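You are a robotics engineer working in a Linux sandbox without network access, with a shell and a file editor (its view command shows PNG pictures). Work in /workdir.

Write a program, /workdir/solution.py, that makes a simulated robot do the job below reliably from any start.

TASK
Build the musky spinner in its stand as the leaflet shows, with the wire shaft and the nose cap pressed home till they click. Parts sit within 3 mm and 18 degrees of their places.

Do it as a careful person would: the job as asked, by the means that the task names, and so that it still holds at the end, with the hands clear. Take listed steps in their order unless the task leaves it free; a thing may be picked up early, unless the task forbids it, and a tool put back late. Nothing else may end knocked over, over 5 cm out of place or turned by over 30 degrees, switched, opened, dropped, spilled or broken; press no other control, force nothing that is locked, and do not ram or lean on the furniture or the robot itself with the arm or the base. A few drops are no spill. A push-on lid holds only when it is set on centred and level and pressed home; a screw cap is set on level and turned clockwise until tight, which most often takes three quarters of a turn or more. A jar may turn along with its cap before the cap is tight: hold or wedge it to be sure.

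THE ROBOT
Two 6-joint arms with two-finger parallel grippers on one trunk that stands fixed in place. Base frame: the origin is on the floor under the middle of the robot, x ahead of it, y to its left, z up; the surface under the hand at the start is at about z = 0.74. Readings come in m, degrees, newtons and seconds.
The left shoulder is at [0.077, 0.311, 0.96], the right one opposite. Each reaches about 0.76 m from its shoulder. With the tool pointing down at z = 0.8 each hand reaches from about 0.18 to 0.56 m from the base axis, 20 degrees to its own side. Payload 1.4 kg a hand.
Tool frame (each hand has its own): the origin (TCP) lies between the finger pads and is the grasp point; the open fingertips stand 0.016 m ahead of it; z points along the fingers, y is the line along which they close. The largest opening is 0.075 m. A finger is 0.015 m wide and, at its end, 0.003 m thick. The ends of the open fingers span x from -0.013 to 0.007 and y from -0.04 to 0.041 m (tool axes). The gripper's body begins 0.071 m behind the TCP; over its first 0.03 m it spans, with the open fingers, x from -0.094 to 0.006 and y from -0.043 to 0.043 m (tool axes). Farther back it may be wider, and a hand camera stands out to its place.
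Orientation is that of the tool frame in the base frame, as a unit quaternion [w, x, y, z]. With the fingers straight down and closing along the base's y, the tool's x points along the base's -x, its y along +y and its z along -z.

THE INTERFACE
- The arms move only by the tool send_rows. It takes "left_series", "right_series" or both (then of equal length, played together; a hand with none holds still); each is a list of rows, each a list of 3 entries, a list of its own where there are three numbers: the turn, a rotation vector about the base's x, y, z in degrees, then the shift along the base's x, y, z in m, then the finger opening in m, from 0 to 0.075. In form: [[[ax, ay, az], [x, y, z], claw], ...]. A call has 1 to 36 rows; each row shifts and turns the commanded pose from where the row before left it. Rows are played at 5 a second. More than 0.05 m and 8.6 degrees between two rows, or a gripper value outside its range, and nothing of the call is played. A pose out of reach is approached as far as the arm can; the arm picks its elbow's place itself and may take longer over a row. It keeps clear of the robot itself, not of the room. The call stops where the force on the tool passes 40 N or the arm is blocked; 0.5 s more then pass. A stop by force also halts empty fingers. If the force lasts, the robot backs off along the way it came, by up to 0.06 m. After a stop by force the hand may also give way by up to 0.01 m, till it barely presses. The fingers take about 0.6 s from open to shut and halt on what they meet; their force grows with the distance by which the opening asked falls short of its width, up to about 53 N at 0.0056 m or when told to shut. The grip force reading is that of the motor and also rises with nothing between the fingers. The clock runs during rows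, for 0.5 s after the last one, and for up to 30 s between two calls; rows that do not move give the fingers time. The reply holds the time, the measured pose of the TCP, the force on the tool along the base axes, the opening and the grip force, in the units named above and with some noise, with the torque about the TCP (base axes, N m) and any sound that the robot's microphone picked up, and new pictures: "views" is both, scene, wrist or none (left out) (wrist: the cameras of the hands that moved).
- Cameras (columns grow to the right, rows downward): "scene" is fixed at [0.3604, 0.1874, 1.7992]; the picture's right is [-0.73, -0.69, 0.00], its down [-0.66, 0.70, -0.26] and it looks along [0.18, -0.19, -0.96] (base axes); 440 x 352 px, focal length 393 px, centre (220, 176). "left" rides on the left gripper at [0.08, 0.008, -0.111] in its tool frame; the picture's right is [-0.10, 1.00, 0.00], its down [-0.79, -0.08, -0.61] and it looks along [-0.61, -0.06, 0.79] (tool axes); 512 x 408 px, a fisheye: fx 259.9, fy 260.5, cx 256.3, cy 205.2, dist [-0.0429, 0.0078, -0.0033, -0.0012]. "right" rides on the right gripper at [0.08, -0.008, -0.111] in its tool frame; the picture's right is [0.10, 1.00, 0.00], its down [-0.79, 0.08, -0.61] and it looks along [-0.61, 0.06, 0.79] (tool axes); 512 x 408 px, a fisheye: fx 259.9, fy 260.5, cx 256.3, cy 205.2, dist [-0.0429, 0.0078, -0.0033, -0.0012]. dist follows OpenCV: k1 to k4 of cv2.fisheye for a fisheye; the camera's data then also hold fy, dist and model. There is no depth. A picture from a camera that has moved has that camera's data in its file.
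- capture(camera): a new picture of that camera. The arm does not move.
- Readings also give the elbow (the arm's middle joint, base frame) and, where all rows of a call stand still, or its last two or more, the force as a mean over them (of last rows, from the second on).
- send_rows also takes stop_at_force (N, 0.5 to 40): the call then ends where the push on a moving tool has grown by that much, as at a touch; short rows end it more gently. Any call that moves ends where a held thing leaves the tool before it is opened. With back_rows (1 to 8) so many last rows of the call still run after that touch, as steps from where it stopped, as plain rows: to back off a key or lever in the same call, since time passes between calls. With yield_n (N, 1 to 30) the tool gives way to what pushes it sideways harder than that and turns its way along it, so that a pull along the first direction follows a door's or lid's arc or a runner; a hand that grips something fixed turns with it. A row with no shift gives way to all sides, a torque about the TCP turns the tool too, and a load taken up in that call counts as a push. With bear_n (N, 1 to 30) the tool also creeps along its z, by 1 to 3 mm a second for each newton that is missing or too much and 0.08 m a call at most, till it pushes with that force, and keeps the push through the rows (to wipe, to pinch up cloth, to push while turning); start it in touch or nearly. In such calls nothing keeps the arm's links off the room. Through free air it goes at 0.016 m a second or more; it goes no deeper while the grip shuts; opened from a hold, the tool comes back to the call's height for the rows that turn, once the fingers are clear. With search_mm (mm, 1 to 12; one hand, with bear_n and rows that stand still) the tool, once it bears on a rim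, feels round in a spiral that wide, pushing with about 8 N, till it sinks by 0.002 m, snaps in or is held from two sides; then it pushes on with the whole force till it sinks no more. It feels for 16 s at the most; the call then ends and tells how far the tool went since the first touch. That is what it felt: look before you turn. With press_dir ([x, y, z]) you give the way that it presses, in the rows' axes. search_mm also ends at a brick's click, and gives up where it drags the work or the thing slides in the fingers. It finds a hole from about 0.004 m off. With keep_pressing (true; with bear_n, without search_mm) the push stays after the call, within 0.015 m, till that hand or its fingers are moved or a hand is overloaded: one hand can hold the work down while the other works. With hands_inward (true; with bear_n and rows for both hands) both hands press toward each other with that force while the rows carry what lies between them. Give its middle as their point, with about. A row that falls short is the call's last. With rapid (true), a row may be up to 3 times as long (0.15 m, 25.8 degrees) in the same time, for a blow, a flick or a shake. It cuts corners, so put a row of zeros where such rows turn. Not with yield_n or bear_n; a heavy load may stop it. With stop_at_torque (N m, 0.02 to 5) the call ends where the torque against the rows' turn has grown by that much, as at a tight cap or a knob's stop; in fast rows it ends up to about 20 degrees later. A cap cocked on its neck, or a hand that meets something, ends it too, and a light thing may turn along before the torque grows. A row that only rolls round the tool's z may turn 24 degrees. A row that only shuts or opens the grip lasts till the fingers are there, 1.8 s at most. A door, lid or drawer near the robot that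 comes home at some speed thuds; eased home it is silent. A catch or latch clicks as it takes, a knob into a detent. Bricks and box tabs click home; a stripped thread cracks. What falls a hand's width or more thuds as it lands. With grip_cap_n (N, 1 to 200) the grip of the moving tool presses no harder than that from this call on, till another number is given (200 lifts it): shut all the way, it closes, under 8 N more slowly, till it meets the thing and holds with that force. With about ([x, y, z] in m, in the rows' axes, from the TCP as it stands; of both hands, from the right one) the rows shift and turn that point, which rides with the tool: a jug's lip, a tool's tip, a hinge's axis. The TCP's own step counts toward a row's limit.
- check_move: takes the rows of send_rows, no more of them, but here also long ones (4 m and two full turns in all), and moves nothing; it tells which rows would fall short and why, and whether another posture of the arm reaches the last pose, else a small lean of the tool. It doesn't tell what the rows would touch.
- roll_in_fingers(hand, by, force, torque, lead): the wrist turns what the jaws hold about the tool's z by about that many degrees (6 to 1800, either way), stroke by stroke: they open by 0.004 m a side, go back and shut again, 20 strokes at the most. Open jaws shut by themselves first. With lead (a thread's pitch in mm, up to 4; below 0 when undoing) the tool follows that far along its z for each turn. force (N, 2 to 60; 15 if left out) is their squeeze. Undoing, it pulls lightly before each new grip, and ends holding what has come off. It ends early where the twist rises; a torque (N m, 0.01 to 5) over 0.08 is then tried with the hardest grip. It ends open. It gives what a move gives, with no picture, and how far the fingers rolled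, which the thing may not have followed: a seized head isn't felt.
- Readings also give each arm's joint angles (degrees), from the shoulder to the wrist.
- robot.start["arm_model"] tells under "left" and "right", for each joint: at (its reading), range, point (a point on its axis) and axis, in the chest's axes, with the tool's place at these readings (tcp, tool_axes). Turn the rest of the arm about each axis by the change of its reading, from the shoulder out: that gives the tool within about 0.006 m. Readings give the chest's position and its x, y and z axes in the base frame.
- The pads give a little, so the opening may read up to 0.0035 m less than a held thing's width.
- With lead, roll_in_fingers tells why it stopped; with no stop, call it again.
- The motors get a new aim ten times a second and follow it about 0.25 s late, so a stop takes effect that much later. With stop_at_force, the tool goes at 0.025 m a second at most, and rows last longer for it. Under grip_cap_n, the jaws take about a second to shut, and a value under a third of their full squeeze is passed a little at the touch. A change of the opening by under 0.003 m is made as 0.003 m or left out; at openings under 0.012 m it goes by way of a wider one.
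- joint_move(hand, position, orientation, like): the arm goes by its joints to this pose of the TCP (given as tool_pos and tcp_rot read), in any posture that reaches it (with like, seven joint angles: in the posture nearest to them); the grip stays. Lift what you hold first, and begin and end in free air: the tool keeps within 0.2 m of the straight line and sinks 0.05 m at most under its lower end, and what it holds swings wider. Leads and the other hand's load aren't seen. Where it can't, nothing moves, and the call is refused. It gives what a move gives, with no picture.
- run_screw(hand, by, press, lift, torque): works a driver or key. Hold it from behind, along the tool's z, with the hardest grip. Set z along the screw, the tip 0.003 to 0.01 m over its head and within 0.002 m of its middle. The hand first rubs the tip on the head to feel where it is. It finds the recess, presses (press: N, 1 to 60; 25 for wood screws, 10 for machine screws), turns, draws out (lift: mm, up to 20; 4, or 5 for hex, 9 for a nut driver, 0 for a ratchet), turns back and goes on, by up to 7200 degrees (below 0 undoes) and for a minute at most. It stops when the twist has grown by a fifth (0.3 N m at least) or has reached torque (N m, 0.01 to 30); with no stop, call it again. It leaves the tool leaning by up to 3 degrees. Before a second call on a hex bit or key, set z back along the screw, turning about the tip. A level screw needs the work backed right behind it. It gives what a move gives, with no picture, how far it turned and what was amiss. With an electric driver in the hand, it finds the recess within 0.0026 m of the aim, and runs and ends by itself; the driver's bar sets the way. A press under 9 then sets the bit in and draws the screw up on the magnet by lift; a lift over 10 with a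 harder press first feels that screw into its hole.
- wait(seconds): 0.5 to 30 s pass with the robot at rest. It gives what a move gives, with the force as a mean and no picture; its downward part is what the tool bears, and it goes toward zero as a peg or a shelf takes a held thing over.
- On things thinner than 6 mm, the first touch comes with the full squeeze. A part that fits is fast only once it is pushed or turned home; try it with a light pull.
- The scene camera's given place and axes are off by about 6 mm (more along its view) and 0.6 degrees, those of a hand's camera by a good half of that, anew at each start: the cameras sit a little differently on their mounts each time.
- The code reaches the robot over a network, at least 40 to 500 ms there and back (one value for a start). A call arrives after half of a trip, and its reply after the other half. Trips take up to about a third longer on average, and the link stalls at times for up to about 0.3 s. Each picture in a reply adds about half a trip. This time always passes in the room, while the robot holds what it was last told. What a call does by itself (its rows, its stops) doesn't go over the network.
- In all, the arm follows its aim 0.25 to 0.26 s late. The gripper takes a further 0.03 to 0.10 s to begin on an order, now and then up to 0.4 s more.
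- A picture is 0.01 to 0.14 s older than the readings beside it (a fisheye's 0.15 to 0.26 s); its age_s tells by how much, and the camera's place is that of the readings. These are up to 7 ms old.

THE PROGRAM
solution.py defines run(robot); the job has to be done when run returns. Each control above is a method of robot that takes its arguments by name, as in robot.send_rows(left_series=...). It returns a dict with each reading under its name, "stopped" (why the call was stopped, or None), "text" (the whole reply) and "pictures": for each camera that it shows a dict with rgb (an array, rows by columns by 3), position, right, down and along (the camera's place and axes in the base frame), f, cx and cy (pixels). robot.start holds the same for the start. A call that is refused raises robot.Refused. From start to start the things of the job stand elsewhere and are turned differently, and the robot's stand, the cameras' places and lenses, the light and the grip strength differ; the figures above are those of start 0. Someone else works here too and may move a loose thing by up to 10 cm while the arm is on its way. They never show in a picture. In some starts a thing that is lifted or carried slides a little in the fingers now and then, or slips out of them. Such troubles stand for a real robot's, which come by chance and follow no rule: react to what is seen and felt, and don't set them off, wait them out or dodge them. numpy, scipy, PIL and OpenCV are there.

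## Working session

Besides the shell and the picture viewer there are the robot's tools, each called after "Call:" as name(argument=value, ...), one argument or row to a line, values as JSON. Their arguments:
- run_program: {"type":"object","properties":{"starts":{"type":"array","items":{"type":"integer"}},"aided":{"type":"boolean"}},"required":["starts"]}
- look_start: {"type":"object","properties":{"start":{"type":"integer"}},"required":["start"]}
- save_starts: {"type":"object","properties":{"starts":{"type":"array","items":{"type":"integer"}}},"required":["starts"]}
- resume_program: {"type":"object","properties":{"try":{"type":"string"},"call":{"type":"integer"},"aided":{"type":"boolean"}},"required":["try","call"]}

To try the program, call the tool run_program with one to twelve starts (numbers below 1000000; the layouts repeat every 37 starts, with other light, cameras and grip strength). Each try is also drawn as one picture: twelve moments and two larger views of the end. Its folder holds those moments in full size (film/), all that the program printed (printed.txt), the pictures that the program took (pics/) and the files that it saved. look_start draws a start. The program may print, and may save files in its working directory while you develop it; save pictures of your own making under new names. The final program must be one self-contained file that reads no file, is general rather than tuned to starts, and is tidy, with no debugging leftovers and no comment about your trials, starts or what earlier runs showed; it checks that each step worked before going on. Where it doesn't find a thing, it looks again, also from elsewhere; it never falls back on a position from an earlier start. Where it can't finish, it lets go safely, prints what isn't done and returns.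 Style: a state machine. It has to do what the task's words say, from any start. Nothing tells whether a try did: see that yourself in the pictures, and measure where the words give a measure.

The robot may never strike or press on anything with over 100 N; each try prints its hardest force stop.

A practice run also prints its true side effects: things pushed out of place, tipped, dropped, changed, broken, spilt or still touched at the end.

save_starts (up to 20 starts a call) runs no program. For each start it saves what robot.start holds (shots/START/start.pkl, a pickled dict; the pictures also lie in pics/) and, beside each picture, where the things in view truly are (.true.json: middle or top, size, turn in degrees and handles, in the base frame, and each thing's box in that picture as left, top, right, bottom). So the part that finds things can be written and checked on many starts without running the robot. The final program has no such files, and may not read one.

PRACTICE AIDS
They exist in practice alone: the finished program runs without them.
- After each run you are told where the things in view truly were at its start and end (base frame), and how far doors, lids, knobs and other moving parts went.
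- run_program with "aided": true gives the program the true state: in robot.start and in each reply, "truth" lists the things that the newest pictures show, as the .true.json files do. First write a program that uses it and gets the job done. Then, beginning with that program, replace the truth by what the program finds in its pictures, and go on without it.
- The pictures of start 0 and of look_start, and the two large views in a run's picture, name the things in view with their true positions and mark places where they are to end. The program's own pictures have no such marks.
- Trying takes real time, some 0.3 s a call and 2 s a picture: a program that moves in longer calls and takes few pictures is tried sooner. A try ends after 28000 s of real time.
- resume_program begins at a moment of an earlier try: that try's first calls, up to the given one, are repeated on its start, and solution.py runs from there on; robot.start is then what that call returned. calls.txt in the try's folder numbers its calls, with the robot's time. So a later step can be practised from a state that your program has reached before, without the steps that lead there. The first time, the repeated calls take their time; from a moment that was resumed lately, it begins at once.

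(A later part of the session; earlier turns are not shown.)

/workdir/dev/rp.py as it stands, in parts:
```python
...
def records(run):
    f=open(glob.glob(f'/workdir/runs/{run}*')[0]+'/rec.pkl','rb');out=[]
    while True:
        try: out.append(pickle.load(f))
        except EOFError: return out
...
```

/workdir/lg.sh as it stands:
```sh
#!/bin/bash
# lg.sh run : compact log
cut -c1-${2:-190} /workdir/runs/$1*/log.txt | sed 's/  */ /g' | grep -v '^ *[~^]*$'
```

Call:
run_program(
  starts=[10,13,15,9,11,12,14,17],
)

```text
start 10: the program ran to its end; ended at 1429 s after 552 calls; force stops 0; side effects: none; picture: runs/029_start10/film.png
truly, at the start (base frame, m): wire stand middle [0.426, 0.109, 0.78], turned -116.0 degrees; silicone skirt middle [0.316, 0.216, 0.773], turned -164.0 degrees; bullet weight middle [0.361, 0.221, 0.774], turned -89.0 degrees; glass bead middle [0.354, -0.039, 0.769], turned -89.0 degrees; brass body middle [0.38, 0.291, 0.776], turned -89.0 degrees; glass bead middle [0.355, -0.109, 0.769], turned -89.0 degrees; large twin spoon middle [0.485, -0.13, 0.775], turned -75.0 degrees; glass bead middle [0.424, -0.039, 0.769], turned -69.0 degrees; glass bead middle [0.425, -0.109, 0.769], turned -89.0 degrees; small twin spoon middle [0.432, -0.021, 0.76], turned 96.0 degrees; wire shaft middle [0.541, 0.218, 0.865], turned -89.0 degrees; nose cap middle [0.441, 0.232, 0.776], turned -89.0 degrees; spinner kit board middle [0.452, 0.092, 0.77], turned -89.0 degrees; folded teal t-shirt middle [0.432, -0.352, 0.792], turned -90.0 degrees; folded teal t-shirt middle [0.437, -0.357, 0.771], turned -89.0 degrees; folded teal t-shirt middle [0.439, -0.353, 0.75], turned -91.0 degrees
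truly, at the end (base frame, m): wire stand middle [0.396, 0.059, 0.78], turned -117.0 degrees; silicone skirt middle [0.396, 0.058, 0.847], turned -173.0 degrees; bullet weight middle [0.395, 0.058, 0.882], turned -91.0 degrees; glass bead middle [0.396, 0.058, 0.899], turned -65.0 degrees; brass body middle [0.395, 0.059, 0.918], turned -179.0 degrees; glass bead middle [0.395, 0.059, 0.937], turned -66.0 degrees; large twin spoon middle [0.395, 0.059, 0.932], turned -89.0 degrees; glass bead middle [0.396, 0.059, 0.964], turned -43.0 degrees; glass bead middle [0.395, 0.059, 0.976], turned -28.0 degrees; small twin spoon middle [0.396, 0.059, 0.977], turned -89.0 degrees; wire shaft middle [0.396, 0.059, 0.903], turned -121.0 degrees; nose cap middle [0.396, 0.059, 1.015], turned -92.0 degrees; folded teal t-shirt middle [0.432, -0.352, 0.792], turned -90.0 degrees; folded teal t-shirt middle [0.437, -0.357, 0.771], turned -89.0 degrees; folded teal t-shirt middle [0.439, -0.353, 0.75], turned -91.0 degrees; teal t-shirt middle [0.426, 0.514, 0.779], its own corners (two of the hem, then the upper outer ends) [[0.421, 0.433, 0.746], [0.403, 0.509, 0.745], [0.524, 0.531, 0.745], [0.353, 0.453, 0.747]], the middle of its top edge [0.479, 0.606, 0.746], 17% lying open
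The spinner is built.

start 13: the program ran to its end; ended at 1217 s after 506 calls; force stops 0; side effects: none; picture: runs/029_start13/film.png
truly, at the start (base frame, m): wire stand middle [0.438, 0.102, 0.78], turned -2.0 degrees; silicone skirt middle [0.367, 0.344, 0.773], turned -76.0 degrees; bullet weight middle [0.397, 0.259, 0.774], turned -89.0 degrees; glass bead middle [0.392, -0.001, 0.769], turned -89.0 degrees; brass body middle [0.416, 0.33, 0.776], turned -89.0 degrees; glass bead middle [0.394, -0.071, 0.769], turned -89.0 degrees; large twin spoon middle [0.612, -0.083, 0.775], turned 105.0 degrees; glass bead middle [0.462, 0.0, 0.769], turned -89.0 degrees; glass bead middle [0.464, -0.07, 0.769], turned -89.0 degrees; small twin spoon middle [0.568, 0.154, 0.76], turned -85.0 degrees; wire shaft middle [0.577, 0.258, 0.865], turned -89.0 degrees; nose cap middle [0.477, 0.271, 0.776], turned -89.0 degrees; teal t-shirt middle [0.476, 0.564, 0.779], its own corners (two of the hem, then the upper outer ends) [[0.471, 0.483, 0.746], [0.453, 0.559, 0.745], [0.574, 0.581, 0.745], [0.403, 0.503, 0.747]], the middle of its top edge [0.529, 0.656, 0.746], 17% lying open; shallow basket middle [0.486, 0.555, 0.78], turned 0.0 degrees; folded teal t-shirt middle [0.482, -0.302, 0.792], turned -90.0 degrees; spinner kit board middle [0.49, 0.131, 0.77], turned -89.0 degrees
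truly, at the end (base frame, m): wire stand middle [0.409, 0.073, 0.78], turned -2.0 degrees; silicone skirt middle [0.409, 0.073, 0.847], turned -164.0 degrees; bullet weight middle [0.409, 0.073, 0.882], turned -108.0 degrees; glass bead middle [0.41, 0.073, 0.899], turned -66.0 degrees; brass body middle [0.409, 0.073, 0.918], turned -109.0 degrees; glass bead middle [0.409, 0.073, 0.937], turned -40.0 degrees; large twin spoon middle [0.409, 0.073, 0.932], turned 91.0 degrees; glass bead middle [0.409, 0.073, 0.964], turned -78.0 degrees; glass bead middle [0.409, 0.073, 0.976], turned -52.0 degrees; small twin spoon middle [0.409, 0.073, 0.977], turned 93.0 degrees; wire shaft middle [0.409, 0.073, 0.903], turned -121.0 degrees; nose cap middle [0.409, 0.073, 1.015], turned -80.0 degrees; folded teal t-shirt middle [0.482, -0.302, 0.792], turned -90.0 degrees; folded teal t-shirt middle [0.487, -0.307, 0.771], turned -89.0 degrees; folded teal t-shirt middle [0.489, -0.303, 0.75], turned -91.0 degrees; teal t-shirt middle [0.476, 0.564, 0.779], its own corners (two of the hem, then the upper outer ends) [[0.471, 0.483, 0.746], [0.453, 0.559, 0.745], [0.574, 0.581, 0.745], [0.403, 0.503, 0.747]], the middle of its top edge [0.529, 0.656, 0.746], 17% lying open
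choose: the large twin spoon is not where it was
fetch: the small twin spoon is not where it was
The spinner is built.

start 15: the program ran to its end; ended at 1345 s after 527 calls; force stops 0; side effects: none; picture: runs/029_start15/film.png
truly, at the start (base frame, m): wire stand middle [0.547, 0.132, 0.78], turned 135.0 degrees; silicone skirt middle [0.463, 0.385, 0.773], turned -71.0 degrees; bullet weight middle [0.392, 0.275, 0.774], turned -91.0 degrees; glass bead middle [0.377, 0.015, 0.769], turned -91.0 degrees; brass body middle [0.414, 0.345, 0.776], turned -91.0 degrees; glass bead middle [0.376, -0.055, 0.769], turned -91.0 degrees; large twin spoon middle [0.549, -0.115, 0.775], turned -154.0 degrees; glass bead middle [0.447, 0.014, 0.769], turned -91.0 degrees; glass bead middle [0.446, -0.056, 0.769], turned -91.0 degrees; small twin spoon middle [0.539, 0.028, 0.76], turned -46.0 degrees; wire shaft middle [0.572, 0.267, 0.865], turned -91.0 degrees; nose cap middle [0.473, 0.284, 0.776], turned -91.0 degrees; spinner kit board middle [0.48, 0.143, 0.77], turned -91.0 degrees; folded teal t-shirt middle [0.482, -0.302, 0.792], turned -90.0 degrees; folded teal t-shirt middle [0.487, -0.307, 0.771], turned -89.0 degrees; folded teal t-shirt middle [0.489, -0.303, 0.75], turned -91.0 degrees
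truly, at the end (base frame, m): wire stand middle [0.399, 0.088, 0.78], turned 136.0 degrees; silicone skirt middle [0.399, 0.088, 0.847], turned -101.0 degrees; bullet weight middle [0.399, 0.089, 0.882], turned -110.0 degrees; glass bead middle [0.398, 0.088, 0.899], turned -80.0 degrees; brass body middle [0.399, 0.089, 0.918], turned -98.0 degrees; glass bead middle [0.399, 0.088, 0.937], turned -58.0 degrees; large twin spoon middle [0.399, 0.088, 0.932], turned 89.0 degrees; glass bead middle [0.399, 0.088, 0.964], turned -92.0 degrees; glass bead middle [0.399, 0.088, 0.976], turned -64.0 degrees; small twin spoon middle [0.398, 0.088, 0.977], turned -90.0 degrees; wire shaft middle [0.399, 0.088, 0.903], turned -150.0 degrees; nose cap middle [0.399, 0.088, 1.015], turned -82.0 degrees; folded teal t-shirt middle [0.482, -0.302, 0.792], turned -90.0 degrees; folded teal t-shirt middle [0.487, -0.307, 0.771], turned -89.0 degrees; folded teal t-shirt middle [0.489, -0.303, 0.75], turned -91.0 degrees; shallow basket middle [0.486, 0.555, 0.78], turned 0.0 degrees
choose: the large twin spoon is not where it was
The spinner is built.

start 9: the program ran to its end; ended at 1268 s after 499 calls; force stops 0; side effects: none; picture: runs/029_start9/film.png
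truly, at the start (base frame, m): wire stand middle [0.408, 0.108, 0.78], turned -15.0 degrees; silicone skirt middle [0.305, 0.288, 0.773], turned 53.0 degrees; bullet weight middle [0.353, 0.248, 0.774], turned -88.0 degrees; glass bead middle [0.351, -0.012, 0.769], turned -88.0 degrees; brass body middle [0.371, 0.319, 0.776], turned -88.0 degrees; glass bead middle [0.353, -0.082, 0.769], turned -88.0 degrees; large twin spoon middle [0.523, -0.046, 0.763], turned 94.0 degrees; glass bead middle [0.421, -0.01, 0.769], turned -88.0 degrees; glass bead middle [0.423, -0.08, 0.769], turned -88.0 degrees; small twin spoon middle [0.57, 0.085, 0.76], turned 18.0 degrees; wire shaft middle [0.533, 0.249, 0.865], turned -88.0 degrees; nose cap middle [0.433, 0.261, 0.776], turned -88.0 degrees; spinner kit board middle [0.447, 0.121, 0.77], turned -88.0 degrees; folded teal t-shirt middle [0.432, -0.302, 0.792], turned -90.0 degrees; folded teal t-shirt middle [0.436, -0.307, 0.771], turned -89.0 degrees; folded teal t-shirt middle [0.439, -0.303, 0.75], turned -91.0 degrees
truly, at the end (base frame, m): wire stand middle [0.39, 0.065, 0.78], turned -26.0 degrees; silicone skirt middle [0.39, 0.064, 0.847], turned 32.0 degrees; bullet weight middle [0.39, 0.065, 0.882], turned -106.0 degrees; glass bead middle [0.39, 0.064, 0.899], turned -61.0 degrees; brass body middle [0.39, 0.064, 0.918], turned 164.0 degrees; large twin spoon middle [0.39, 0.064, 0.932], turned -88.0 degrees; glass bead middle [0.39, 0.065, 0.964], turned -90.0 degrees; glass bead middle [0.39, 0.064, 0.976], turned -16.0 degrees; small twin spoon middle [0.39, 0.064, 0.977], turned -91.0 degrees; wire shaft middle [0.39, 0.065, 0.903], turned -120.0 degrees; nose cap middle [0.39, 0.064, 1.015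], turned -99.0 degrees; folded teal t-shirt middle [0.432, -0.302, 0.792], turned -90.0 degrees; folded teal t-shirt middle [0.436, -0.307, 0.771], turned -89.0 degrees; folded teal t-shirt middle [0.439, -0.303, 0.75], turned -91.0 degrees; teal t-shirt middle [0.426, 0.564, 0.779], its own corners (two of the hem, then the upper outer ends) [[0.421, 0.483, 0.746], [0.403, 0.559, 0.745], [0.524, 0.58, 0.745], [0.353, 0.503, 0.747]], the middle of its top edge [0.479, 0.655, 0.746], 17% lying open; shallow basket middle [0.436, 0.555, 0.78], turned 0.0 degrees
The spinner is built.

start 11: the program ran to its end; ended at 1277 s after 434 calls; force stops 0; side effects: none; picture: runs/029_start11/film.png
truly, at the start (base frame, m): wire stand middle [0.399, 0.103, 0.78], turned -60.0 degrees; silicone skirt middle [0.498, 0.318, 0.773], turned -34.0 degrees; bullet weight middle [0.385, 0.256, 0.774], turned -90.0 degrees; glass bead middle [0.376, -0.004, 0.769], turned -90.0 degrees; brass body middle [0.404, 0.326, 0.776], turned -90.0 degrees; glass bead middle [0.377, -0.074, 0.769], turned -90.0 degrees; large twin spoon middle [0.571, -0.105, 0.775], turned -134.0 degrees; glass bead middle [0.446, -0.004, 0.769], turned -90.0 degrees; glass bead middle [0.447, -0.074, 0.769], turned -90.0 degrees; small twin spoon middle [0.669, 0.156, 0.753], turned -28.0 degrees; wire shaft middle [0.565, 0.252, 0.865], turned -90.0 degrees; nose cap middle [0.465, 0.267, 0.776], turned -90.0 degrees; spinner kit board middle [0.476, 0.127, 0.77], turned -90.0 degrees; folded teal t-shirt middle [0.482, -0.302, 0.792], turned -90.0 degrees; folded teal t-shirt middle [0.487, -0.307, 0.771], turned -89.0 degrees; folded teal t-shirt middle [0.489, -0.303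, 0.75], turned -91.0 degrees
truly, at the end (base frame, m): wire stand middle [0.409, 0.096, 0.78], turned -58.0 degrees; silicone skirt middle [0.408, 0.095, 0.847], turned -50.0 degrees; large twin spoon middle [0.408, 0.096, 0.932], turned 91.0 degrees; glass bead middle [0.46, -0.01, 0.769], turned -88.0 degrees; glass bead middle [0.462, -0.08, 0.769], turned -88.0 degrees; small twin spoon middle [0.671, 0.156, 0.753], turned -28.0 degrees; nose cap middle [0.469, 0.261, 0.776], turned -88.0 degrees; folded teal t-shirt middle [0.482, -0.302, 0.792], turned -90.0 degrees; folded teal t-shirt middle [0.487, -0.307, 0.771], turned -89.0 degrees; folded teal t-shirt middle [0.489, -0.303, 0.75], turned -91.0 degrees; teal t-shirt middle [0.476, 0.564, 0.779], its own corners (two of the hem, then the upper outer ends) [[0.471, 0.483, 0.746], [0.453, 0.559, 0.745], [0.574, 0.581, 0.745], [0.403, 0.503, 0.747]], the middle of its top edge [0.529, 0.656, 0.746], 17% lying open; shallow basket middle [0.486, 0.555, 0.78], turned 0.0 degrees; spinner kit board middle [0.485, 0.121, 0.77], turned -88.0 degrees
fetch: the large twin spoon does not show in the fingers
choose: the large twin spoon is not where it was
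align: the stand does not show where it should
fetch: the white bead is not where it was
arrange: the stand cannot be taken
choose: the white bead is not where it was
choose: the white bead is not where it was
choose: the white bead is not where it was
choose: the white bead is not where it was
choose: the white bead is not where it was
choose: the white bead cannot be taken
Not done; still to be built in: white bead, second red bead, small twin spoon, nose cap

start 12: the program ran to its end; ended at 1382 s after 537 calls; force stops 0; side effects: none; picture: runs/029_start12/film.png
truly, at the start (base frame, m): wire stand middle [0.535, 0.089, 0.78], turned -180.0 degrees; silicone skirt middle [0.542, 0.391, 0.773], turned -70.0 degrees; bullet weight middle [0.394, 0.256, 0.774], turned -88.0 degrees; glass bead middle [0.395, -0.005, 0.769], turned -88.0 degrees; brass body middle [0.411, 0.326, 0.776], turned -88.0 degrees; glass bead middle [0.398, -0.075, 0.769], turned -88.0 degrees; large twin spoon middle [0.612, -0.141, 0.759], turned -72.0 degrees; glass bead middle [0.468, -0.072, 0.769], turned -88.0 degrees; small twin spoon middle [0.511, -0.004, 0.76], turned 15.0 degrees; wire shaft middle [0.574, 0.258, 0.865], turned -88.0 degrees; nose cap middle [0.474, 0.269, 0.776], turned -88.0 degrees; folded teal t-shirt middle [0.482, -0.302, 0.792], turned -90.0 degrees; spinner kit board middle [0.49, 0.129, 0.77], turned -88.0 degrees; folded teal t-shirt middle [0.487, -0.307, 0.771], turned -89.0 degrees; folded teal t-shirt middle [0.489, -0.303, 0.75], turned -91.0 degrees
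truly, at the end (base frame, m): wire stand middle [0.396, 0.077, 0.78], turned -175.0 degrees; silicone skirt middle [0.396, 0.076, 0.847], turned -118.0 degrees; bullet weight middle [0.396, 0.077, 0.882], turned -107.0 degrees; glass bead middle [0.396, 0.077, 0.899], turned -49.0 degrees; brass body middle [0.395, 0.077, 0.918], turned -104.0 degrees; glass bead middle [0.395, 0.076, 0.937], turned -37.0 degrees; large twin spoon middle [0.396, 0.077, 0.932], turned 92.0 degrees; glass bead middle [0.396, 0.077, 0.964], turned -66.0 degrees; glass bead middle [0.395, 0.076, 0.976], turned -42.0 degrees; small twin spoon middle [0.395, 0.076, 0.977], turned -86.0 degrees; wire shaft middle [0.396, 0.077, 0.903], turned -119.0 degrees; nose cap middle [0.396, 0.077, 1.015], turned -80.0 degrees; folded teal t-shirt middle [0.482, -0.302, 0.792], turned -90.0 degrees; folded teal t-shirt middle [0.487, -0.307, 0.771], turned -89.0 degrees; folded teal t-shirt middle [0.489, -0.303, 0.75], turned -91.0 degrees; teal t-shirt middle [0.476, 0.564, 0.779], its own corners (two of the hem, then the upper outer ends) [[0.471, 0.483, 0.746], [0.453, 0.559, 0.745], [0.574, 0.581, 0.745], [0.403, 0.503, 0.747]], the middle of its top edge [0.529, 0.656, 0.746], 17% lying open
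The spinner is built.

start 14: the program ran to its end; ended at 1574 s after 565 calls; force stops 0; side effects: none; picture: runs/029_start14/film.png
truly, at the start (base frame, m): wire stand middle [0.455, 0.151, 0.78], turned -87.0 degrees; silicone skirt middle [0.634, 0.351, 0.773], turned 43.0 degrees; bullet weight middle [0.398, 0.257, 0.774], turned -88.0 degrees; glass bead middle [0.4, -0.003, 0.769], turned -88.0 degrees; brass body middle [0.415, 0.328, 0.776], turned -88.0 degrees; glass bead middle [0.403, -0.073, 0.769], turned -88.0 degrees; large twin spoon middle [0.564, -0.121, 0.775], turned 16.0 degrees; glass bead middle [0.47, 0.0, 0.769], turned -88.0 degrees; glass bead middle [0.473, -0.07, 0.769], turned -88.0 degrees; small twin spoon middle [0.506, 0.038, 0.76], turned -114.0 degrees; wire shaft middle [0.579, 0.26, 0.865], turned -88.0 degrees; nose cap middle [0.478, 0.27, 0.776], turned -88.0 degrees; spinner kit board middle [0.494, 0.131, 0.77], turned -88.0 degrees; folded teal t-shirt middle [0.482, -0.302, 0.792], turned -90.0 degrees; folded teal t-shirt middle [0.486, -0.307, 0.771], turned -89.0 degrees; folded teal t-shirt middle [0.489, -0.303, 0.75], turned -91.0 degrees
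truly, at the end (base frame, m): wire stand middle [0.396, 0.079, 0.78], turned -85.0 degrees; silicone skirt middle [0.396, 0.079, 0.847], turned 2.0 degrees; bullet weight middle [0.397, 0.079, 0.882], turned -89.0 degrees; glass bead middle [0.396, 0.079, 0.899], turned -59.0 degrees; brass body middle [0.397, 0.078, 0.918], turned -178.0 degrees; glass bead middle [0.396, 0.078, 0.937], turned -30.0 degrees; large twin spoon middle [0.397, 0.079, 0.932], turned -89.0 degrees; glass bead middle [0.397, 0.079, 0.964], turned -74.0 degrees; glass bead middle [0.396, 0.079, 0.976], turned -59.0 degrees; small twin spoon middle [0.396, 0.079, 0.977], turned 92.0 degrees; wire shaft middle [0.396, 0.079, 0.903], turned -119.0 degrees; nose cap middle [0.396, 0.079, 1.015], turned -89.0 degrees; folded teal t-shirt middle [0.482, -0.302, 0.792], turned -90.0 degrees; folded teal t-shirt middle [0.486, -0.307, 0.771], turned -89.0 degrees; folded teal t-shirt middle [0.489, -0.303, 0.75], turned -91.0 degrees; teal t-shirt middle [0.476, 0.564, 0.779], its own corners (two of the hem, then the upper outer ends) [[0.471, 0.483, 0.746], [0.453, 0.559, 0.745], [0.574, 0.58, 0.745], [0.403, 0.503, 0.747]], the middle of its top edge [0.529, 0.655, 0.746], 17% lying open
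choose: the large twin spoon is not where it was
The large twin spoon is let go early: the left arm cannot reach
The spinner is built.

start 17: the program ran to its end; ended at 1025 s after 393 calls; force stops 0; side effects: none; picture: runs/029_start17/film.png
truly, at the start (base frame, m): wire stand middle [0.55, 0.156, 0.78], turned -153.0 degrees; silicone skirt middle [0.474, 0.324, 0.773], turned -98.0 degrees; bullet weight middle [0.388, 0.265, 0.774], turned -89.0 degrees; glass bead middle [0.381, 0.005, 0.769], turned -89.0 degrees; brass body middle [0.408, 0.335, 0.776], turned -89.0 degrees; glass bead middle [0.382, -0.065, 0.769], turned -89.0 degrees; large twin spoon middle [0.352, 0.18, 0.775], turned 163.0 degrees; glass bead middle [0.451, 0.006, 0.769], turned -89.0 degrees; glass bead middle [0.452, -0.064, 0.769], turned -89.0 degrees; small twin spoon middle [0.662, 0.284, 0.755], turned 62.0 degrees; wire shaft middle [0.568, 0.262, 0.865], turned -89.0 degrees; nose cap middle [0.468, 0.276, 0.776], turned -89.0 degrees; spinner kit board middle [0.48, 0.136, 0.77], turned -89.0 degrees; folded teal t-shirt middle [0.482, -0.302, 0.792], turned -90.0 degrees; folded teal t-shirt middle [0.487, -0.307, 0.771], turned -89.0 degrees; folded teal t-shirt middle [0.489, -0.303, 0.75], turned -91.0 degrees
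truly, at the end (base frame, m): wire stand middle [0.397, 0.077, 0.78], turned -153.0 degrees; silicone skirt middle [0.397, 0.077, 0.847], turned -107.0 degrees; bullet weight middle [0.397, 0.078, 0.882], turned -105.0 degrees; glass bead middle [0.397, 0.078, 0.899], turned -62.0 degrees; brass body middle [0.397, 0.077, 0.918], turned 178.0 degrees; large twin spoon middle [0.397, 0.078, 0.932], turned -89.0 degrees; glass bead middle [0.396, 0.077, 0.976], turned -52.0 degrees; small twin spoon middle [0.662, 0.284, 0.755], turned 65.0 degrees; wire shaft middle [0.397, 0.077, 0.903], turned -120.0 degrees; nose cap middle [0.468, 0.276, 0.776], turned -89.0 degrees; folded teal t-shirt middle [0.482, -0.302, 0.792], turned -90.0 degrees; folded teal t-shirt middle [0.487, -0.307, 0.771], turned -89.0 degrees; folded teal t-shirt middle [0.489, -0.303, 0.75], turned -91.0 degrees; teal t-shirt middle [0.476, 0.564, 0.779], its own corners (two of the hem, then the upper outer ends) [[0.471, 0.483, 0.746], [0.453, 0.559, 0.745], [0.574, 0.581, 0.745], [0.403, 0.503, 0.747]], the middle of its top edge [0.529, 0.656, 0.746], 17% lying open; shallow basket middle [0.486, 0.555, 0.78], turned 0.0 degrees; spinner kit board middle [0.48, 0.136, 0.77], turned -89.0 degrees
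fetch: the large twin spoon is not where it was
choose: the small twin spoon cannot be taken
choose: the small twin spoon cannot be taken
choose: the small twin spoon cannot be taken
choose: the small twin spoon cannot be taken
choose: the small twin spoon cannot be taken
choose: the small twin spoon cannot be taken
choose: the small twin spoon cannot be taken
choose: the small twin spoon cannot be taken
Not done; still to be built in: small twin spoon, nose cap
```

```bash
cd /workdir; ./lg.sh 029_start11 170 | grep -v ' obs foot' | awk '/choose green|choose brass body/{f=1} f' | sed -n '1,140p'
```

```text
[243] t=556 cpu=67 choose brass body 
[243] t=556 cpu=70 fetch green bead right lean 50 cost 0.6 q [ 47. 19. 145. -26. 117. 24.]
 [244] register 164 [ 1.1 -0.63 0.21] part 0.85(27) [ 0.03 0.09 -0. ]
 [253] held 0.94(18) [-0.78 -0.01 -0.53 -0. 0. 0. ] opening 12.2
[253] t=580 cpu=70 offer green bead 
[255] t=589 cpu=71 align green bead 
[263] t=597 cpu=72 thread green bead 
 [265] STIR 0.0018000000000000002 [-79. -22.09 261.84]
 [269] is_on offset [ 0.86 254.43] tug 2.7
[269] t=610 cpu=72 lower green bead 
[272] t=618 cpu=72 release green bead 
[274] t=622 cpu=72 check green bead 
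 [276] check 1.00(17)/1.00(20) [0.39 0.39 0.13 0.02 0.04 0. ] yaw 40
[276] t=622 cpu=72 choose green bead 
 [279] measure large twin spoon 0.84(125)/0.94(102) [ 92.63 -230.71 35.12] tilt 8 [-0.97 0.8 -0.06 -2.54 -3.26 -1.17]
[279] t=642 cpu=75 fetch large twin spoon right lean 50 cost 3.2 q [ 36. 52. 78. 25. 144. 56.]
 [281] register 106 [ 0.83 -1.78 0.33] part 0.84(120) [ 0.08 -0.24 0.06]
 [292] held 0.24(181) [0. 0. 0. 0. 0. 0.] opening 10.2
 [292] TROUBLE the large twin spoon does not show in the fingers
[292] t=671 cpu=76 recover large twin spoon 
[293] t=673 cpu=76 set_down large twin spoon 
[299] t=694 cpu=77 arrange large twin spoon 
[299] t=694 cpu=77 choose large twin spoon 
 [302] search large twin spoon 0.43 2 [ -13.65 -241.05 15.12] tilt 91
 [302] measure large twin spoon 0.35(136)/0.50(144) [ -30.51 -242.62 14.74] tilt 91 [-0.68 0.13 -1.46 3.68 -0.93 -0.65]
 [302] TROUBLE the large twin spoon is not where it was
[302] t=709 cpu=83 recover large twin spoon 
[302] t=709 cpu=83 find large twin spoon 
 [307] search large twin spoon 0.78 2 [ -10.75 -242.15 17.39] tilt 112
[307] t=736 cpu=85 arrange large twin spoon 
[307] t=736 cpu=85 choose large twin spoon 
 [311] measure large twin spoon 0.58(143)/0.80(129) [ -27.23 -242.91 11.29] tilt 109 [-0.79 0.31 0.22 2.63 3.08 0.87]
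[311] t=759 cpu=93 fetch large twin spoon left SHIFT lean 66 cost 2.5 q [ 57. 57. 68. 31. 123. 53.]
 [312] register 35 [-0.14 0.4 0.27] part 0.74(92) [ 0.05 -0.23 -0.11]
 [321] held 0.88(57) [-0.11 -0.02 -0.07 0.14 -1.23 0.13] opening 10.8
[321] t=787 cpu=94 set_down large twin spoon 
[327] t=811 cpu=94 arrange large twin spoon 
[327] t=811 cpu=94 choose large twin spoon 
 [329] measure large twin spoon 0.86(148)/0.87(143) [ -4.05 211.52 11.29] tilt 111 [-0.96 0.86 0.12 -0.35 1.09 0.58]
[329] t=825 cpu=95 fetch large twin spoon left lean 90 cost 3.0 q [ 11. 45. 92. 47. 107. -83.]
 [331] register 32 [-0.19 0.26 0.35] part 0.80(154) [-0.39 0. -0.06]
 [341] held 0.84(177) [0.89 0. 0.57 0.58 1.06 0.16] opening 10.7
[341] t=852 cpu=96 offer large twin spoon 
[344] t=869 cpu=97 align large twin spoon 
hook observe failed AttributeError("'Job' object has no attribute 'seen'")
 [346] TROUBLE the stand does not show where it should
[346] t=869 cpu=97 recover large twin spoon 
 [351] search stand 0.89 2 [-66.27 -30.06 46.33] tilt 0
 [351] measure stand 0.89(315)/0.89(303) [-66.28 -30.1 -0.1 ] tilt 0 [-0.89 0.77 -0.1 -0.05 0.01 0. ]
[351] t=886 cpu=99 offer large twin spoon 
[353] t=895 cpu=100 align large twin spoon 
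 SLID [-0.39 -0.04 1.5 1.46 -0.06 0.16]
[359] t=902 cpu=101 thread large twin spoon 
 [361] STIR 0.0018000000000000002 [-71.18 -29.58 267.23]
 [364] is_on offset [ 1.65 254.57] tug 2.7
[364] t=912 cpu=104 lower large twin spoon 
[367] t=922 cpu=104 release large twin spoon 
[369] t=926 cpu=104 check large twin spoon 
 [371] check 0.95(138)/0.98(92) [-0.25 -0.24 0.03 0.19 0.57 1.34] yaw 91
[371] t=926 cpu=104 choose large twin spoon 
[371] t=926 cpu=106 fetch white bead right lean 50 cost 0.5 q [ 40. 31. 126. -26. 98. 5.]
 [372] register 99 [-1.13 0.55 -0.11] part 0.05(26) [-0. 0. 0.]
 [372] TROUBLE the white bead is not where it was
[372] t=935 cpu=106 recover white bead 
[372] t=935 cpu=106 find white bead 
 [376] search white bead 0.76 2 [ -6.5 -131.16 8.9 ] tilt 89
[376] t=956 cpu=109 arrange white bead 
 [379] measure stand 0.88(391)/0.87(366) [-67.17 -29.68 -0.29] tilt 0 [-0.89 0.42 -0.29 0.07 0.06 0. ]
 [379] TROUBLE the stand cannot be taken
[379] t=972 cpu=114 recover stand 
[379] t=972 cpu=114 find stand 
[379] t=972 cpu=114 arrange stand 
[379] t=972 cpu=114 choose stand 
 [383] search white bead 0.40 2 [ -6.98 -140.88 6.94] tilt 90
 [383] measure white bead 0.65(26)/0.15(27) [ -3.44 -145.73 6.95] tilt 90 [-0.47 0.28 0.12 -0.1 -0.08 0.11]
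 [383] TROUBLE the white bead is not where it was
[383] t=1000 cpu=117 recover white bead 
[383] t=1000 cpu=117 find white bead 
 [385] search white bead 0.69 2 [ -84.56 -138.72 7.33] tilt 89
 [388] search white bead 0.50 4 [ -19.38 -135.2 6.07] tilt 90
[388] t=1028 cpu=126 arrange white bead 
[388] t=1028 cpu=126 choose white bead 
 [391] search white bead 0.31 2 [ -5.24 -144.27 6.91] tilt 89
 [391] measure white bead 0.62(24)/0.01(25) [ -5.28 -150.27 6.83] tilt 89 [ 0.1 0.93 0.01 0.68 -0. -0.46]
 [391] TROUBLE the white bead is not where it was
[391] t=1052 cpu=130 recover white bead 
[391] t=1052 cpu=130 find white bead 
 [395] search white bead 0.64 2 [ -3.3 -202.85 7.27] tilt 90
 [399] search white bead 0.57 4 [ -85.23 -136.53 5.41] tilt 91
[399] t=1093 cpu=140 arrange white bead 
[399] t=1093 cpu=140 choose white bead 
 [402] search white bead 0.45 2 [ -84.82 -136.82 6.23] tilt 90
 [402] measure white bead 0.64(22)/0.28(25) [ -81.3 -141.68 6.25] tilt 90 [ 0.41 -0.3 -0.58 -0.16 -0.11 -0.08]
 [402] TROUBLE the white bead is not where it was
[402] t=1113 cpu=142 recover white bead 
[402] t=1113 cpu=142 find white bead 
 [405] search white bead 0.46 2 [ -85.57 -206.5 7.98] tilt 90
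 [408] search white bead 0.57 4 [ -83.14 -207.45 6.09] tilt 0
[408] t=1138 cpu=152 arrange white bead 
[408] t=1138 cpu=152 choose white bead 
 [412] search white bead 0.46 2 [ -83.69 -207.2 6.07] tilt 89
 [412] measure white bead 0.48(22)/0.45(25) [ -88.23 -211.13 5.96] tilt 89 [-0.63 0.34 -0.87 0.68 -0.76 -1.14]
 [412] TROUBLE the white bead is not where it was
[412] t=1164 cpu=154 recover white bead 
[412] t=1164 cpu=154 find white bead 
 [416] search white bead 0.38 2 [-166.41 -164.24 5.62] tilt 91
 [419] search white bead 0.55 4 [ -84.72 -207.07 7.04] tilt 90
[419] t=1197 cpu=162 arrange white bead 
[419] t=1197 cpu=162 choose white bead 
 [422] search white bead 0.45 2 [ -83.61 -207.82 6.05] tilt 90
 [422] measure white bead 0.41(22)/0.49(26) [ -79.13 -203.84 6.08] tilt 90 [ 1.13 -0.78 -0.75 0.16 -0.18 -0.35]
 [422] TROUBLE the white bead is not where it was
[422] t=1215 cpu=164 recover white bead 
[422] t=1215 cpu=164 find white bead 
 [426] search white bead 0.59 2 [ -83.37 -207.68 6.11] tilt 0
 [429] search white bead 0.55 4 [ -83.33 -207.82 6.23] tilt 0
[429] t=1246 cpu=172 arrange white bead 
[429] t=1246 cpu=172 choose white bead 
 [433] search white bead 0.50 2 [ -84.57 -209. 7.53] tilt 91
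 [433] measure white bead 0.58(26)/0.41(21) [ -80.08 -205.02 7.59] tilt 91 [-1.2 0.79 0.77 0.39 -0.44 -0.43]
 [433] TROUBLE the white bead cannot be taken
[433] t=1270 cpu=175 give_up white bead 
[433] t=1270 cpu=175 finish white bead 
[434] t=1277 cpu=175 report white bead 
```

```bash
cd /workdir && cat dev/pack.py dev/rp.py && ls runs/029_start11/fits | awk -F_ '$1>=276 && $1<=376' | tr '\n' ' ' && cd dev && python pack.py 029_start11 279 281 292 302 307
```

```text
import sys,glob
from PIL import Image,ImageDraw
# pack.py run n1 n2 ... : packs overlay pictures into /tmp/p.png
run=sys.argv[1];fs=[f for n in sys.argv[2:] for f in sorted(glob.glob(f'/workdir/runs/{run}*/fits/{int(n):03d}_*'))]
ims=[Image.open(f) for f in fs];W=1500;x=y=h=0;pos=[]
for i in ims:
    if x+i.width>W: x=0;y+=h+3;h=0
    pos.append((x,y));x+=i.width+3;h=max(h,i.height)
out=Image.new('RGB',(max(p[0]+i.width for p,i in zip(pos,ims)),y+h))
for f,i,p in zip(fs,ims,pos): out.paste(i,p);ImageDraw.Draw(out).text((p[0]+3,p[1]+2),f.split('/')[-1][:-4],fill=(255,255,0))
out.save('/tmp/p.png')
"""offline replay: from rp import *; job,state,R=at('022',100,'align')"""
import sys,glob,pickle,os
exec(compile(''.join(open(f).read() for f in sorted(glob.glob('/workdir/src/[a-y]_*.py')))+open('/workdir/dev/hook.py').read(),'sol','exec'))
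def records(run):
    f=open(glob.glob(f'/workdir/runs/{run}*')[0]+'/rec.pkl','rb');out=[]
    while True:
        try: out.append(pickle.load(f))
        except EOFError: return out
def decode(r):
    r=dict(r);r['pictures']={c:{**p,'rgb':cv2.imdecode(p['rgb'],1)} for c,p in r['pictures'].items()};return r
class Replay:
    class Refused(Exception): pass
    def __init__(s,run,n=0):
        L=records(run);s.start=decode(L[0][2]);s.L={r.get('n',i+1):(a,k,r) for i,(a,k,r) in enumerate(L[1:])};s.n=n;s.t=0
    def __getattr__(s,name):
        if name.startswith('_'): raise AttributeError(name)
        def call(**kw):
            s.n+=1;assert s.L[s.n][0]==name,(s.n,name,s.L[s.n][0]);return decode(s.L[s.n][2])
        return call
def at(run,n,state=''):
    R=REC[0]=Replay(run,n);job,name=load_job(sorted(glob.glob(f'/workdir/runs/{run}*/states/{n:03d}_{state}*.pkl'))[0],R);STATE[0]=name
    return job,getattr(job,name),R
def snap(*a,**k): pass
def sheet(ims,cols=3,out='/tmp/p.png'):
    h=max(i.shape[0] for i in ims);w=max(i.shape[1] for i in ims);W=np.zeros((h*-(-len(ims)//cols),w*min(cols,len(ims)),3),np.uint8)
    for k,i in enumerate(ims): W[k//cols*h:k//cols*h+i.shape[0],k%cols*w:k%cols*w+i.shape[1]]=i
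    cv2.imwrite(out,W[...,::-1])
def survey_of(run,upto=32):
    L=records(run);R=REC[0]=Replay(run);b=Bench(R);H={h.name:h for h in b.hands};views=[]
    for k,(name,kw,r) in enumerate(L[1:upto+1]):
        r=decode(r)
        if name=='capture':
            h=H[kw['camera']];h.robot=type('C',(),{'capture':lambda s,camera:r})();h.find_mount();h.robot=R
        else:
            h=H['left' if 'left_series' in kw else 'right'];h.read(r)
            if r['pictures']: views.append(h.view(r))
    b.views=views[:12];b.find_board();b.refine_arms((6,4,3,2,1.5));b.refine_arms((3,2,1.5));b.views=views;b.refine_arms((3,2,1.5));return b
276_check.png 279_measure.png 281_pick.png 292_held.png 302_measure.png 302_search_large.png 307_search_large.png 311_measure.png 312_pick.png 321_held.png 329_measure.png 331_pick.png 341_held.png 351_measure.png 351_search_stand.png 355_observe.png 357_observe.png 359_observe.png 364_observe.png 371_check.png 372_pick.png 376_search_white.png 
```

View /tmp/p.png

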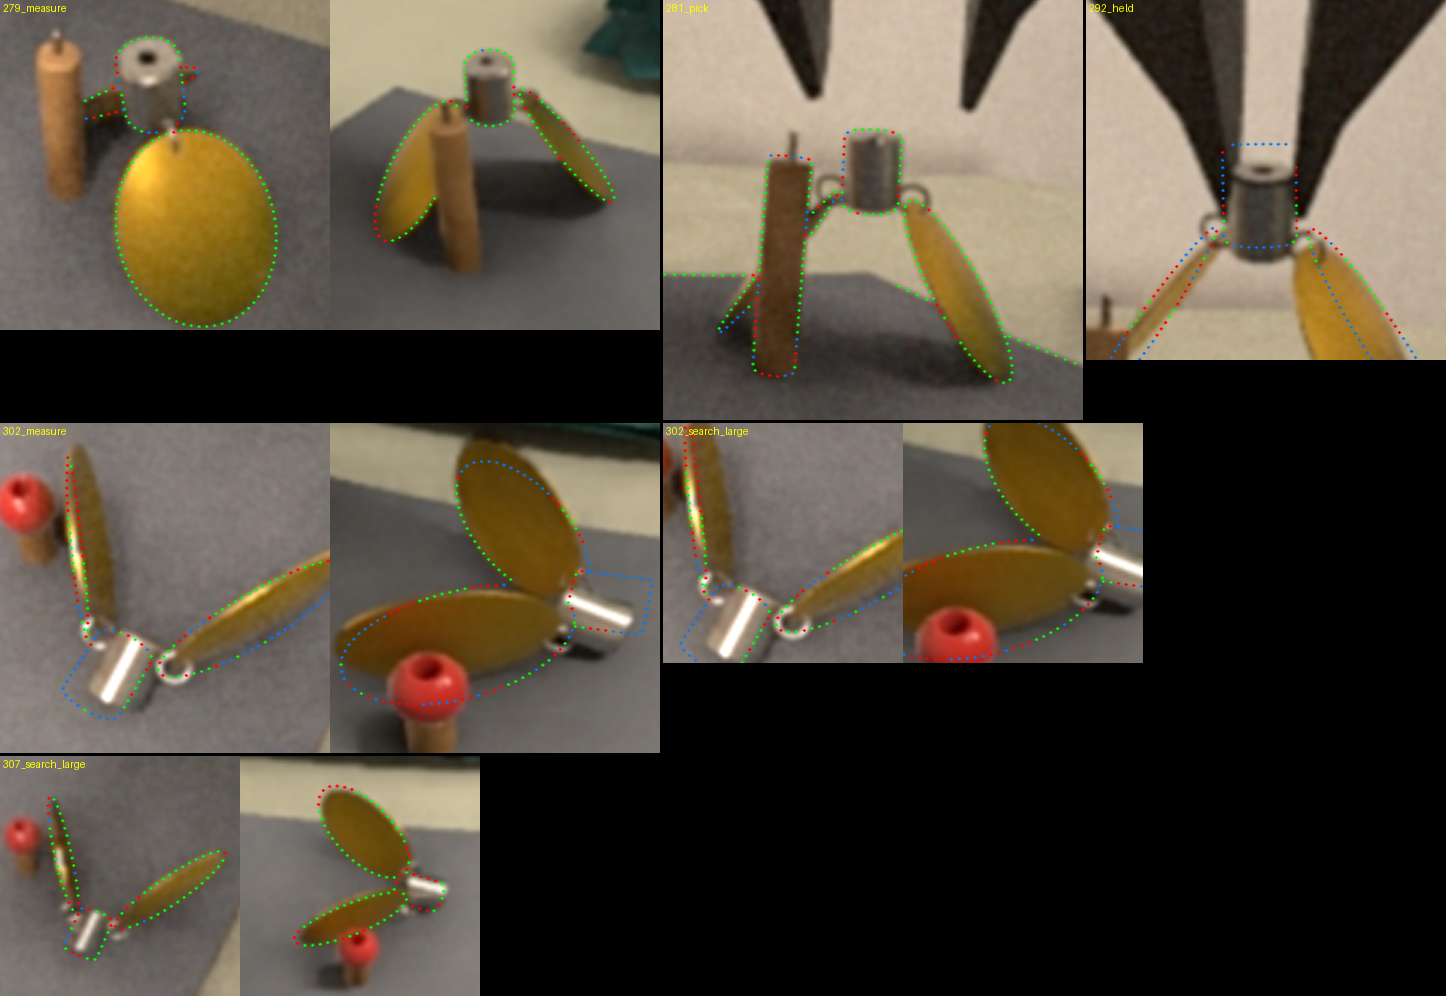

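```bash
cd /workdir/dev && cat > q1.py <<'E'
from rp import *
L=records('029_start11')
for name,kw,r in L[1:]:
    n=r.get('n')
    if 279<=n<=346:
        h='left' if 'left_series' in kw else 'right' if 'right_series' in kw else None
        if h: print(n,h[0],len(kw[h+'_series']),'%.0f'%r['time'],np.array(r[h+'_tool_pos'])*1e3,np.array(r[h+'_wrist_force']),r[h+'_opening'],list(r['pictures']),[l for l in r['text'].split('\n') if 'heard' in l])
E
python q1.py
```

```text
279 l 30 642 [539.4 -75.9 854.4] [-1.4  1.4  1. ] 0.0748 ['left'] []
280 l 15 647 [ 403.   373.4 1040. ] [ 3.3 -0.4  1.7] 0.0748 [] []
281 r 18 652 [541.4 -86.4 820.8] [-1.1 -1.4  0. ] 0.0252 ['right'] []
282 r 5 654 [549.9 -87.2 811.9] [-0.8  0.4  0.7] 0.0252 [] []
283 r 1 654 [550.1 -87.4 812. ] [-3.3 -1.9  1.1] 0.0251 [] []
284 r 1 655 [550.2 -87.4 812. ] [-3.4 -1.6  1.2] 0.0251 [] []
285 r 4 657 [550.9 -88.2 812. ] [-6.8 -1.5  4.2] 0.025 [] []
286 r 6 659 [551.7 -88.9 811.6] [-9.6  2.4  7.9] 0.0248 [] []
287 r 5 660 [575.9 -94.6 805.5] [-2.3 -0.5  1.8] 0.0252 [] []
288 r 5 662 [578.8 -97.3 802.2] [ 4.8  3.6 -0.1] 0.0254 [] []
289 r 3 665 [581.1 -91.7 802.8] [3.2 1.5 0.6] 0.0118 [] []
290 r 3 666 [577.1 -97.9 805.9] [2.  1.3 3. ] 0.0102 [] []
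291 r 6 668 [ 572.9 -103.5  806.4] [ 0.8  0.7 -0.8] 0.0102 [] []
292 r 13 671 [ 569.9 -106.3  829.7] [ 0.3  0.2 -0.9] 0.0102 ['right'] []
293 r 2 673 [ 570.  -106.3  829.8] [ 0.6 -0.4 -1. ] 0.0102 [] []
294 r 36 681 [ 527.4  -17.6 1083.2] [-0.4  0.9  0. ] 0.0102 [] []
295 r 20 686 [ 505.7 -118.7  844.2] [1.3 0.3 0.4] 0.0102 [] []
296 r 10 689 [ 505.3 -116.3  815.6] [-4.  -1.4  1.1] 0.0102 [] []
297 r 7 691 [ 506.5 -115.   806.3] [ 0.  -0.4  1.1] 0.0101 [] []
298 r 3 692 [ 506.4 -115.   806. ] [0.7 0.8 0.5] 0.0251 [] []
299 r 8 694 [ 491.2 -121.6  828.3] [ 1.6  1.2 -0.2] 0.0251 [] []
300 r 17 699 [ 495.6 -114.5  842.3] [-2.  -1.2  0.3] 0.075 ['right'] []
301 r 10 702 [ 400.6 -374.  1037. ] [-1.8 -0.7 -1.5] 0.075 [] []
302 l 30 709 [ 479.  -118.6  848.5] [0.8 0.6 0.7] 0.0748 ['left'] []
303 l 25 721 [ 407.4  372.2 1039.5] [ 1.1 -0.5  0.2] 0.0748 [] []
304 r 12 724 [ 423.7 -146.4  924.4] [-1.3 -0.6 -0.5] 0.075 ['right'] []
305 r 9 727 [ 402.2 -368.5 1037. ] [3.2 0.7 0.9] 0.075 [] []
306 l 36 735 [464.3 -44.8 923.6] [-3.2  1.8 -0.2] 0.0748 [] []
307 l 5 736 [464.3 -44.9 923.6] [-2.   2.3 -0.5] 0.0748 ['left'] []
308 l 29 744 [ 405.9  372.9 1040.5] [ 4.1 -1.1  3. ] 0.0748 [] []
309 r 17 748 [ 469.8 -108.1  830.5] [-1.  -0.2  0.3] 0.075 ['right'] []
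310 r 12 752 [ 405.2 -370.6 1044. ] [-1.3  0.8 -1.7] 0.075 [] []
311 l 30 759 [ 454.2 -114.1  831.6] [0.2 0.8 0.7] 0.0748 ['left'] []
312 l 23 772 [ 405.  -121.   790.1] [-0.5  2.   0.7] 0.0248 ['left'] []
313 l 6 774 [ 417.8 -122.9  778.2] [-1.5  2.7  0.5] 0.0248 [] []
314 l 4 775 [ 425.6 -121.6  770.3] [-1.5  3.3  0.1] 0.0248 [] []
315 l 3 777 [ 430.2 -122.9  766.2] [-2.4  3.9  0.8] 0.0248 [] []
316 l 1 778 [ 431.4 -123.3  766.5] [ 1.3 -2.3  0.8] 0.0248 [] []
317 l 1 778 [ 430.3 -122.2  766.2] [-1.7  1.2  0.4] 0.0248 [] []
318 l 3 781 [ 430.7 -122.3  766.4] [ 0.9 -1.5  0. ] 0.011 [] []
319 l 3 782 [ 430.7 -122.3  766.4] [ 1.2 -2.4  1. ] 0.0108 [] []
320 l 5 784 [ 428.8 -118.1  768.8] [ 1.2 -0.9 -0.8] 0.0108 [] []
321 l 12 787 [ 430.1 -119.8  799.5] [ 1.1  0.3 -1. ] 0.0108 ['left'] []
322 l 36 795 [ 600.2  195.8 1180.7] [-4.4  0.6 -3.9] 0.0108 [] []
323 l 33 802 [473.2 317.2 800.7] [ 0.6  0.1 -0.2] 0.0108 [] []
324 l 11 805 [465.8 320.1 768.1] [-0.8  0.3  0.3] 0.0108 [] []
325 l 7 807 [465.9 320.7 760.2] [-1.2  0.   1.5] 0.0108 [] []
326 l 3 809 [463.9 321.  760.4] [-1.6  0.1  1. ] 0.0247 [] []
327 l 8 811 [462.2 301.9 781. ] [-1.   1.2 -0.8] 0.0248 [] []
328 l 30 819 [481.6 344.6 828.2] [ 0.5  0.1 -0.1] 0.0747 ['left'] []
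329 l 26 825 [479.7 346.1 823.7] [-1.9  0.7  0.2] 0.0747 ['left'] []
330 l 36 833 [452.4 323.4 833.5] [ 1.7 -0.1 -0.1] 0.0249 [] []
331 l 12 836 [466.8 312.1 790.2] [0.  0.6 0.9] 0.0249 ['left'] []
332 l 6 839 [465.8 315.5 771.9] [ 0.7  0.2 -0.1] 0.0249 [] []
333 l 2 840 [466.2 317.5 774.3] [1.4 0.  0.1] 0.0249 [] []
334 l 3 841 [468.5 319.3 768.7] [-1.2 -0.3  1.6] 0.0249 [] []
335 l 4 842 [467.5 322.9 761. ] [-0.3 -0.9  2. ] 0.0249 [] []
336 l 1 843 [467.3 322.7 761.2] [-1.9  0.4  1.5] 0.0249 [] []
337 l 1 844 [467.7 322.2 761.1] [-1.8 -0.8  1.6] 0.0249 [] []
338 l 3 847 [469.  322.2 761.2] [-0.1 -0.2  2.3] 0.011 [] []
339 l 3 848 [469.  322.2 761.1] [ 0.  -0.2  1.9] 0.0107 [] []
340 l 5 850 [468.7 322.6 767.7] [ 0.8 -0.5 -1.2] 0.0107 [] []
341 l 11 852 [469.3 322.2 796. ] [-0.1  0.5 -1.9] 0.0107 ['left'] []
342 r 26 859 [408.4  44.2 995.7] [ 1.6 -0.2  0.7] 0.075 [] []
343 l 36 868 [ 389.1  103.3 1092.7] [0.2 0.  2.4] 0.0107 [] []
344 l 3 869 [ 387.4  102.5 1079.2] [-0.4  0.6  0.8] 0.0107 [] []
```

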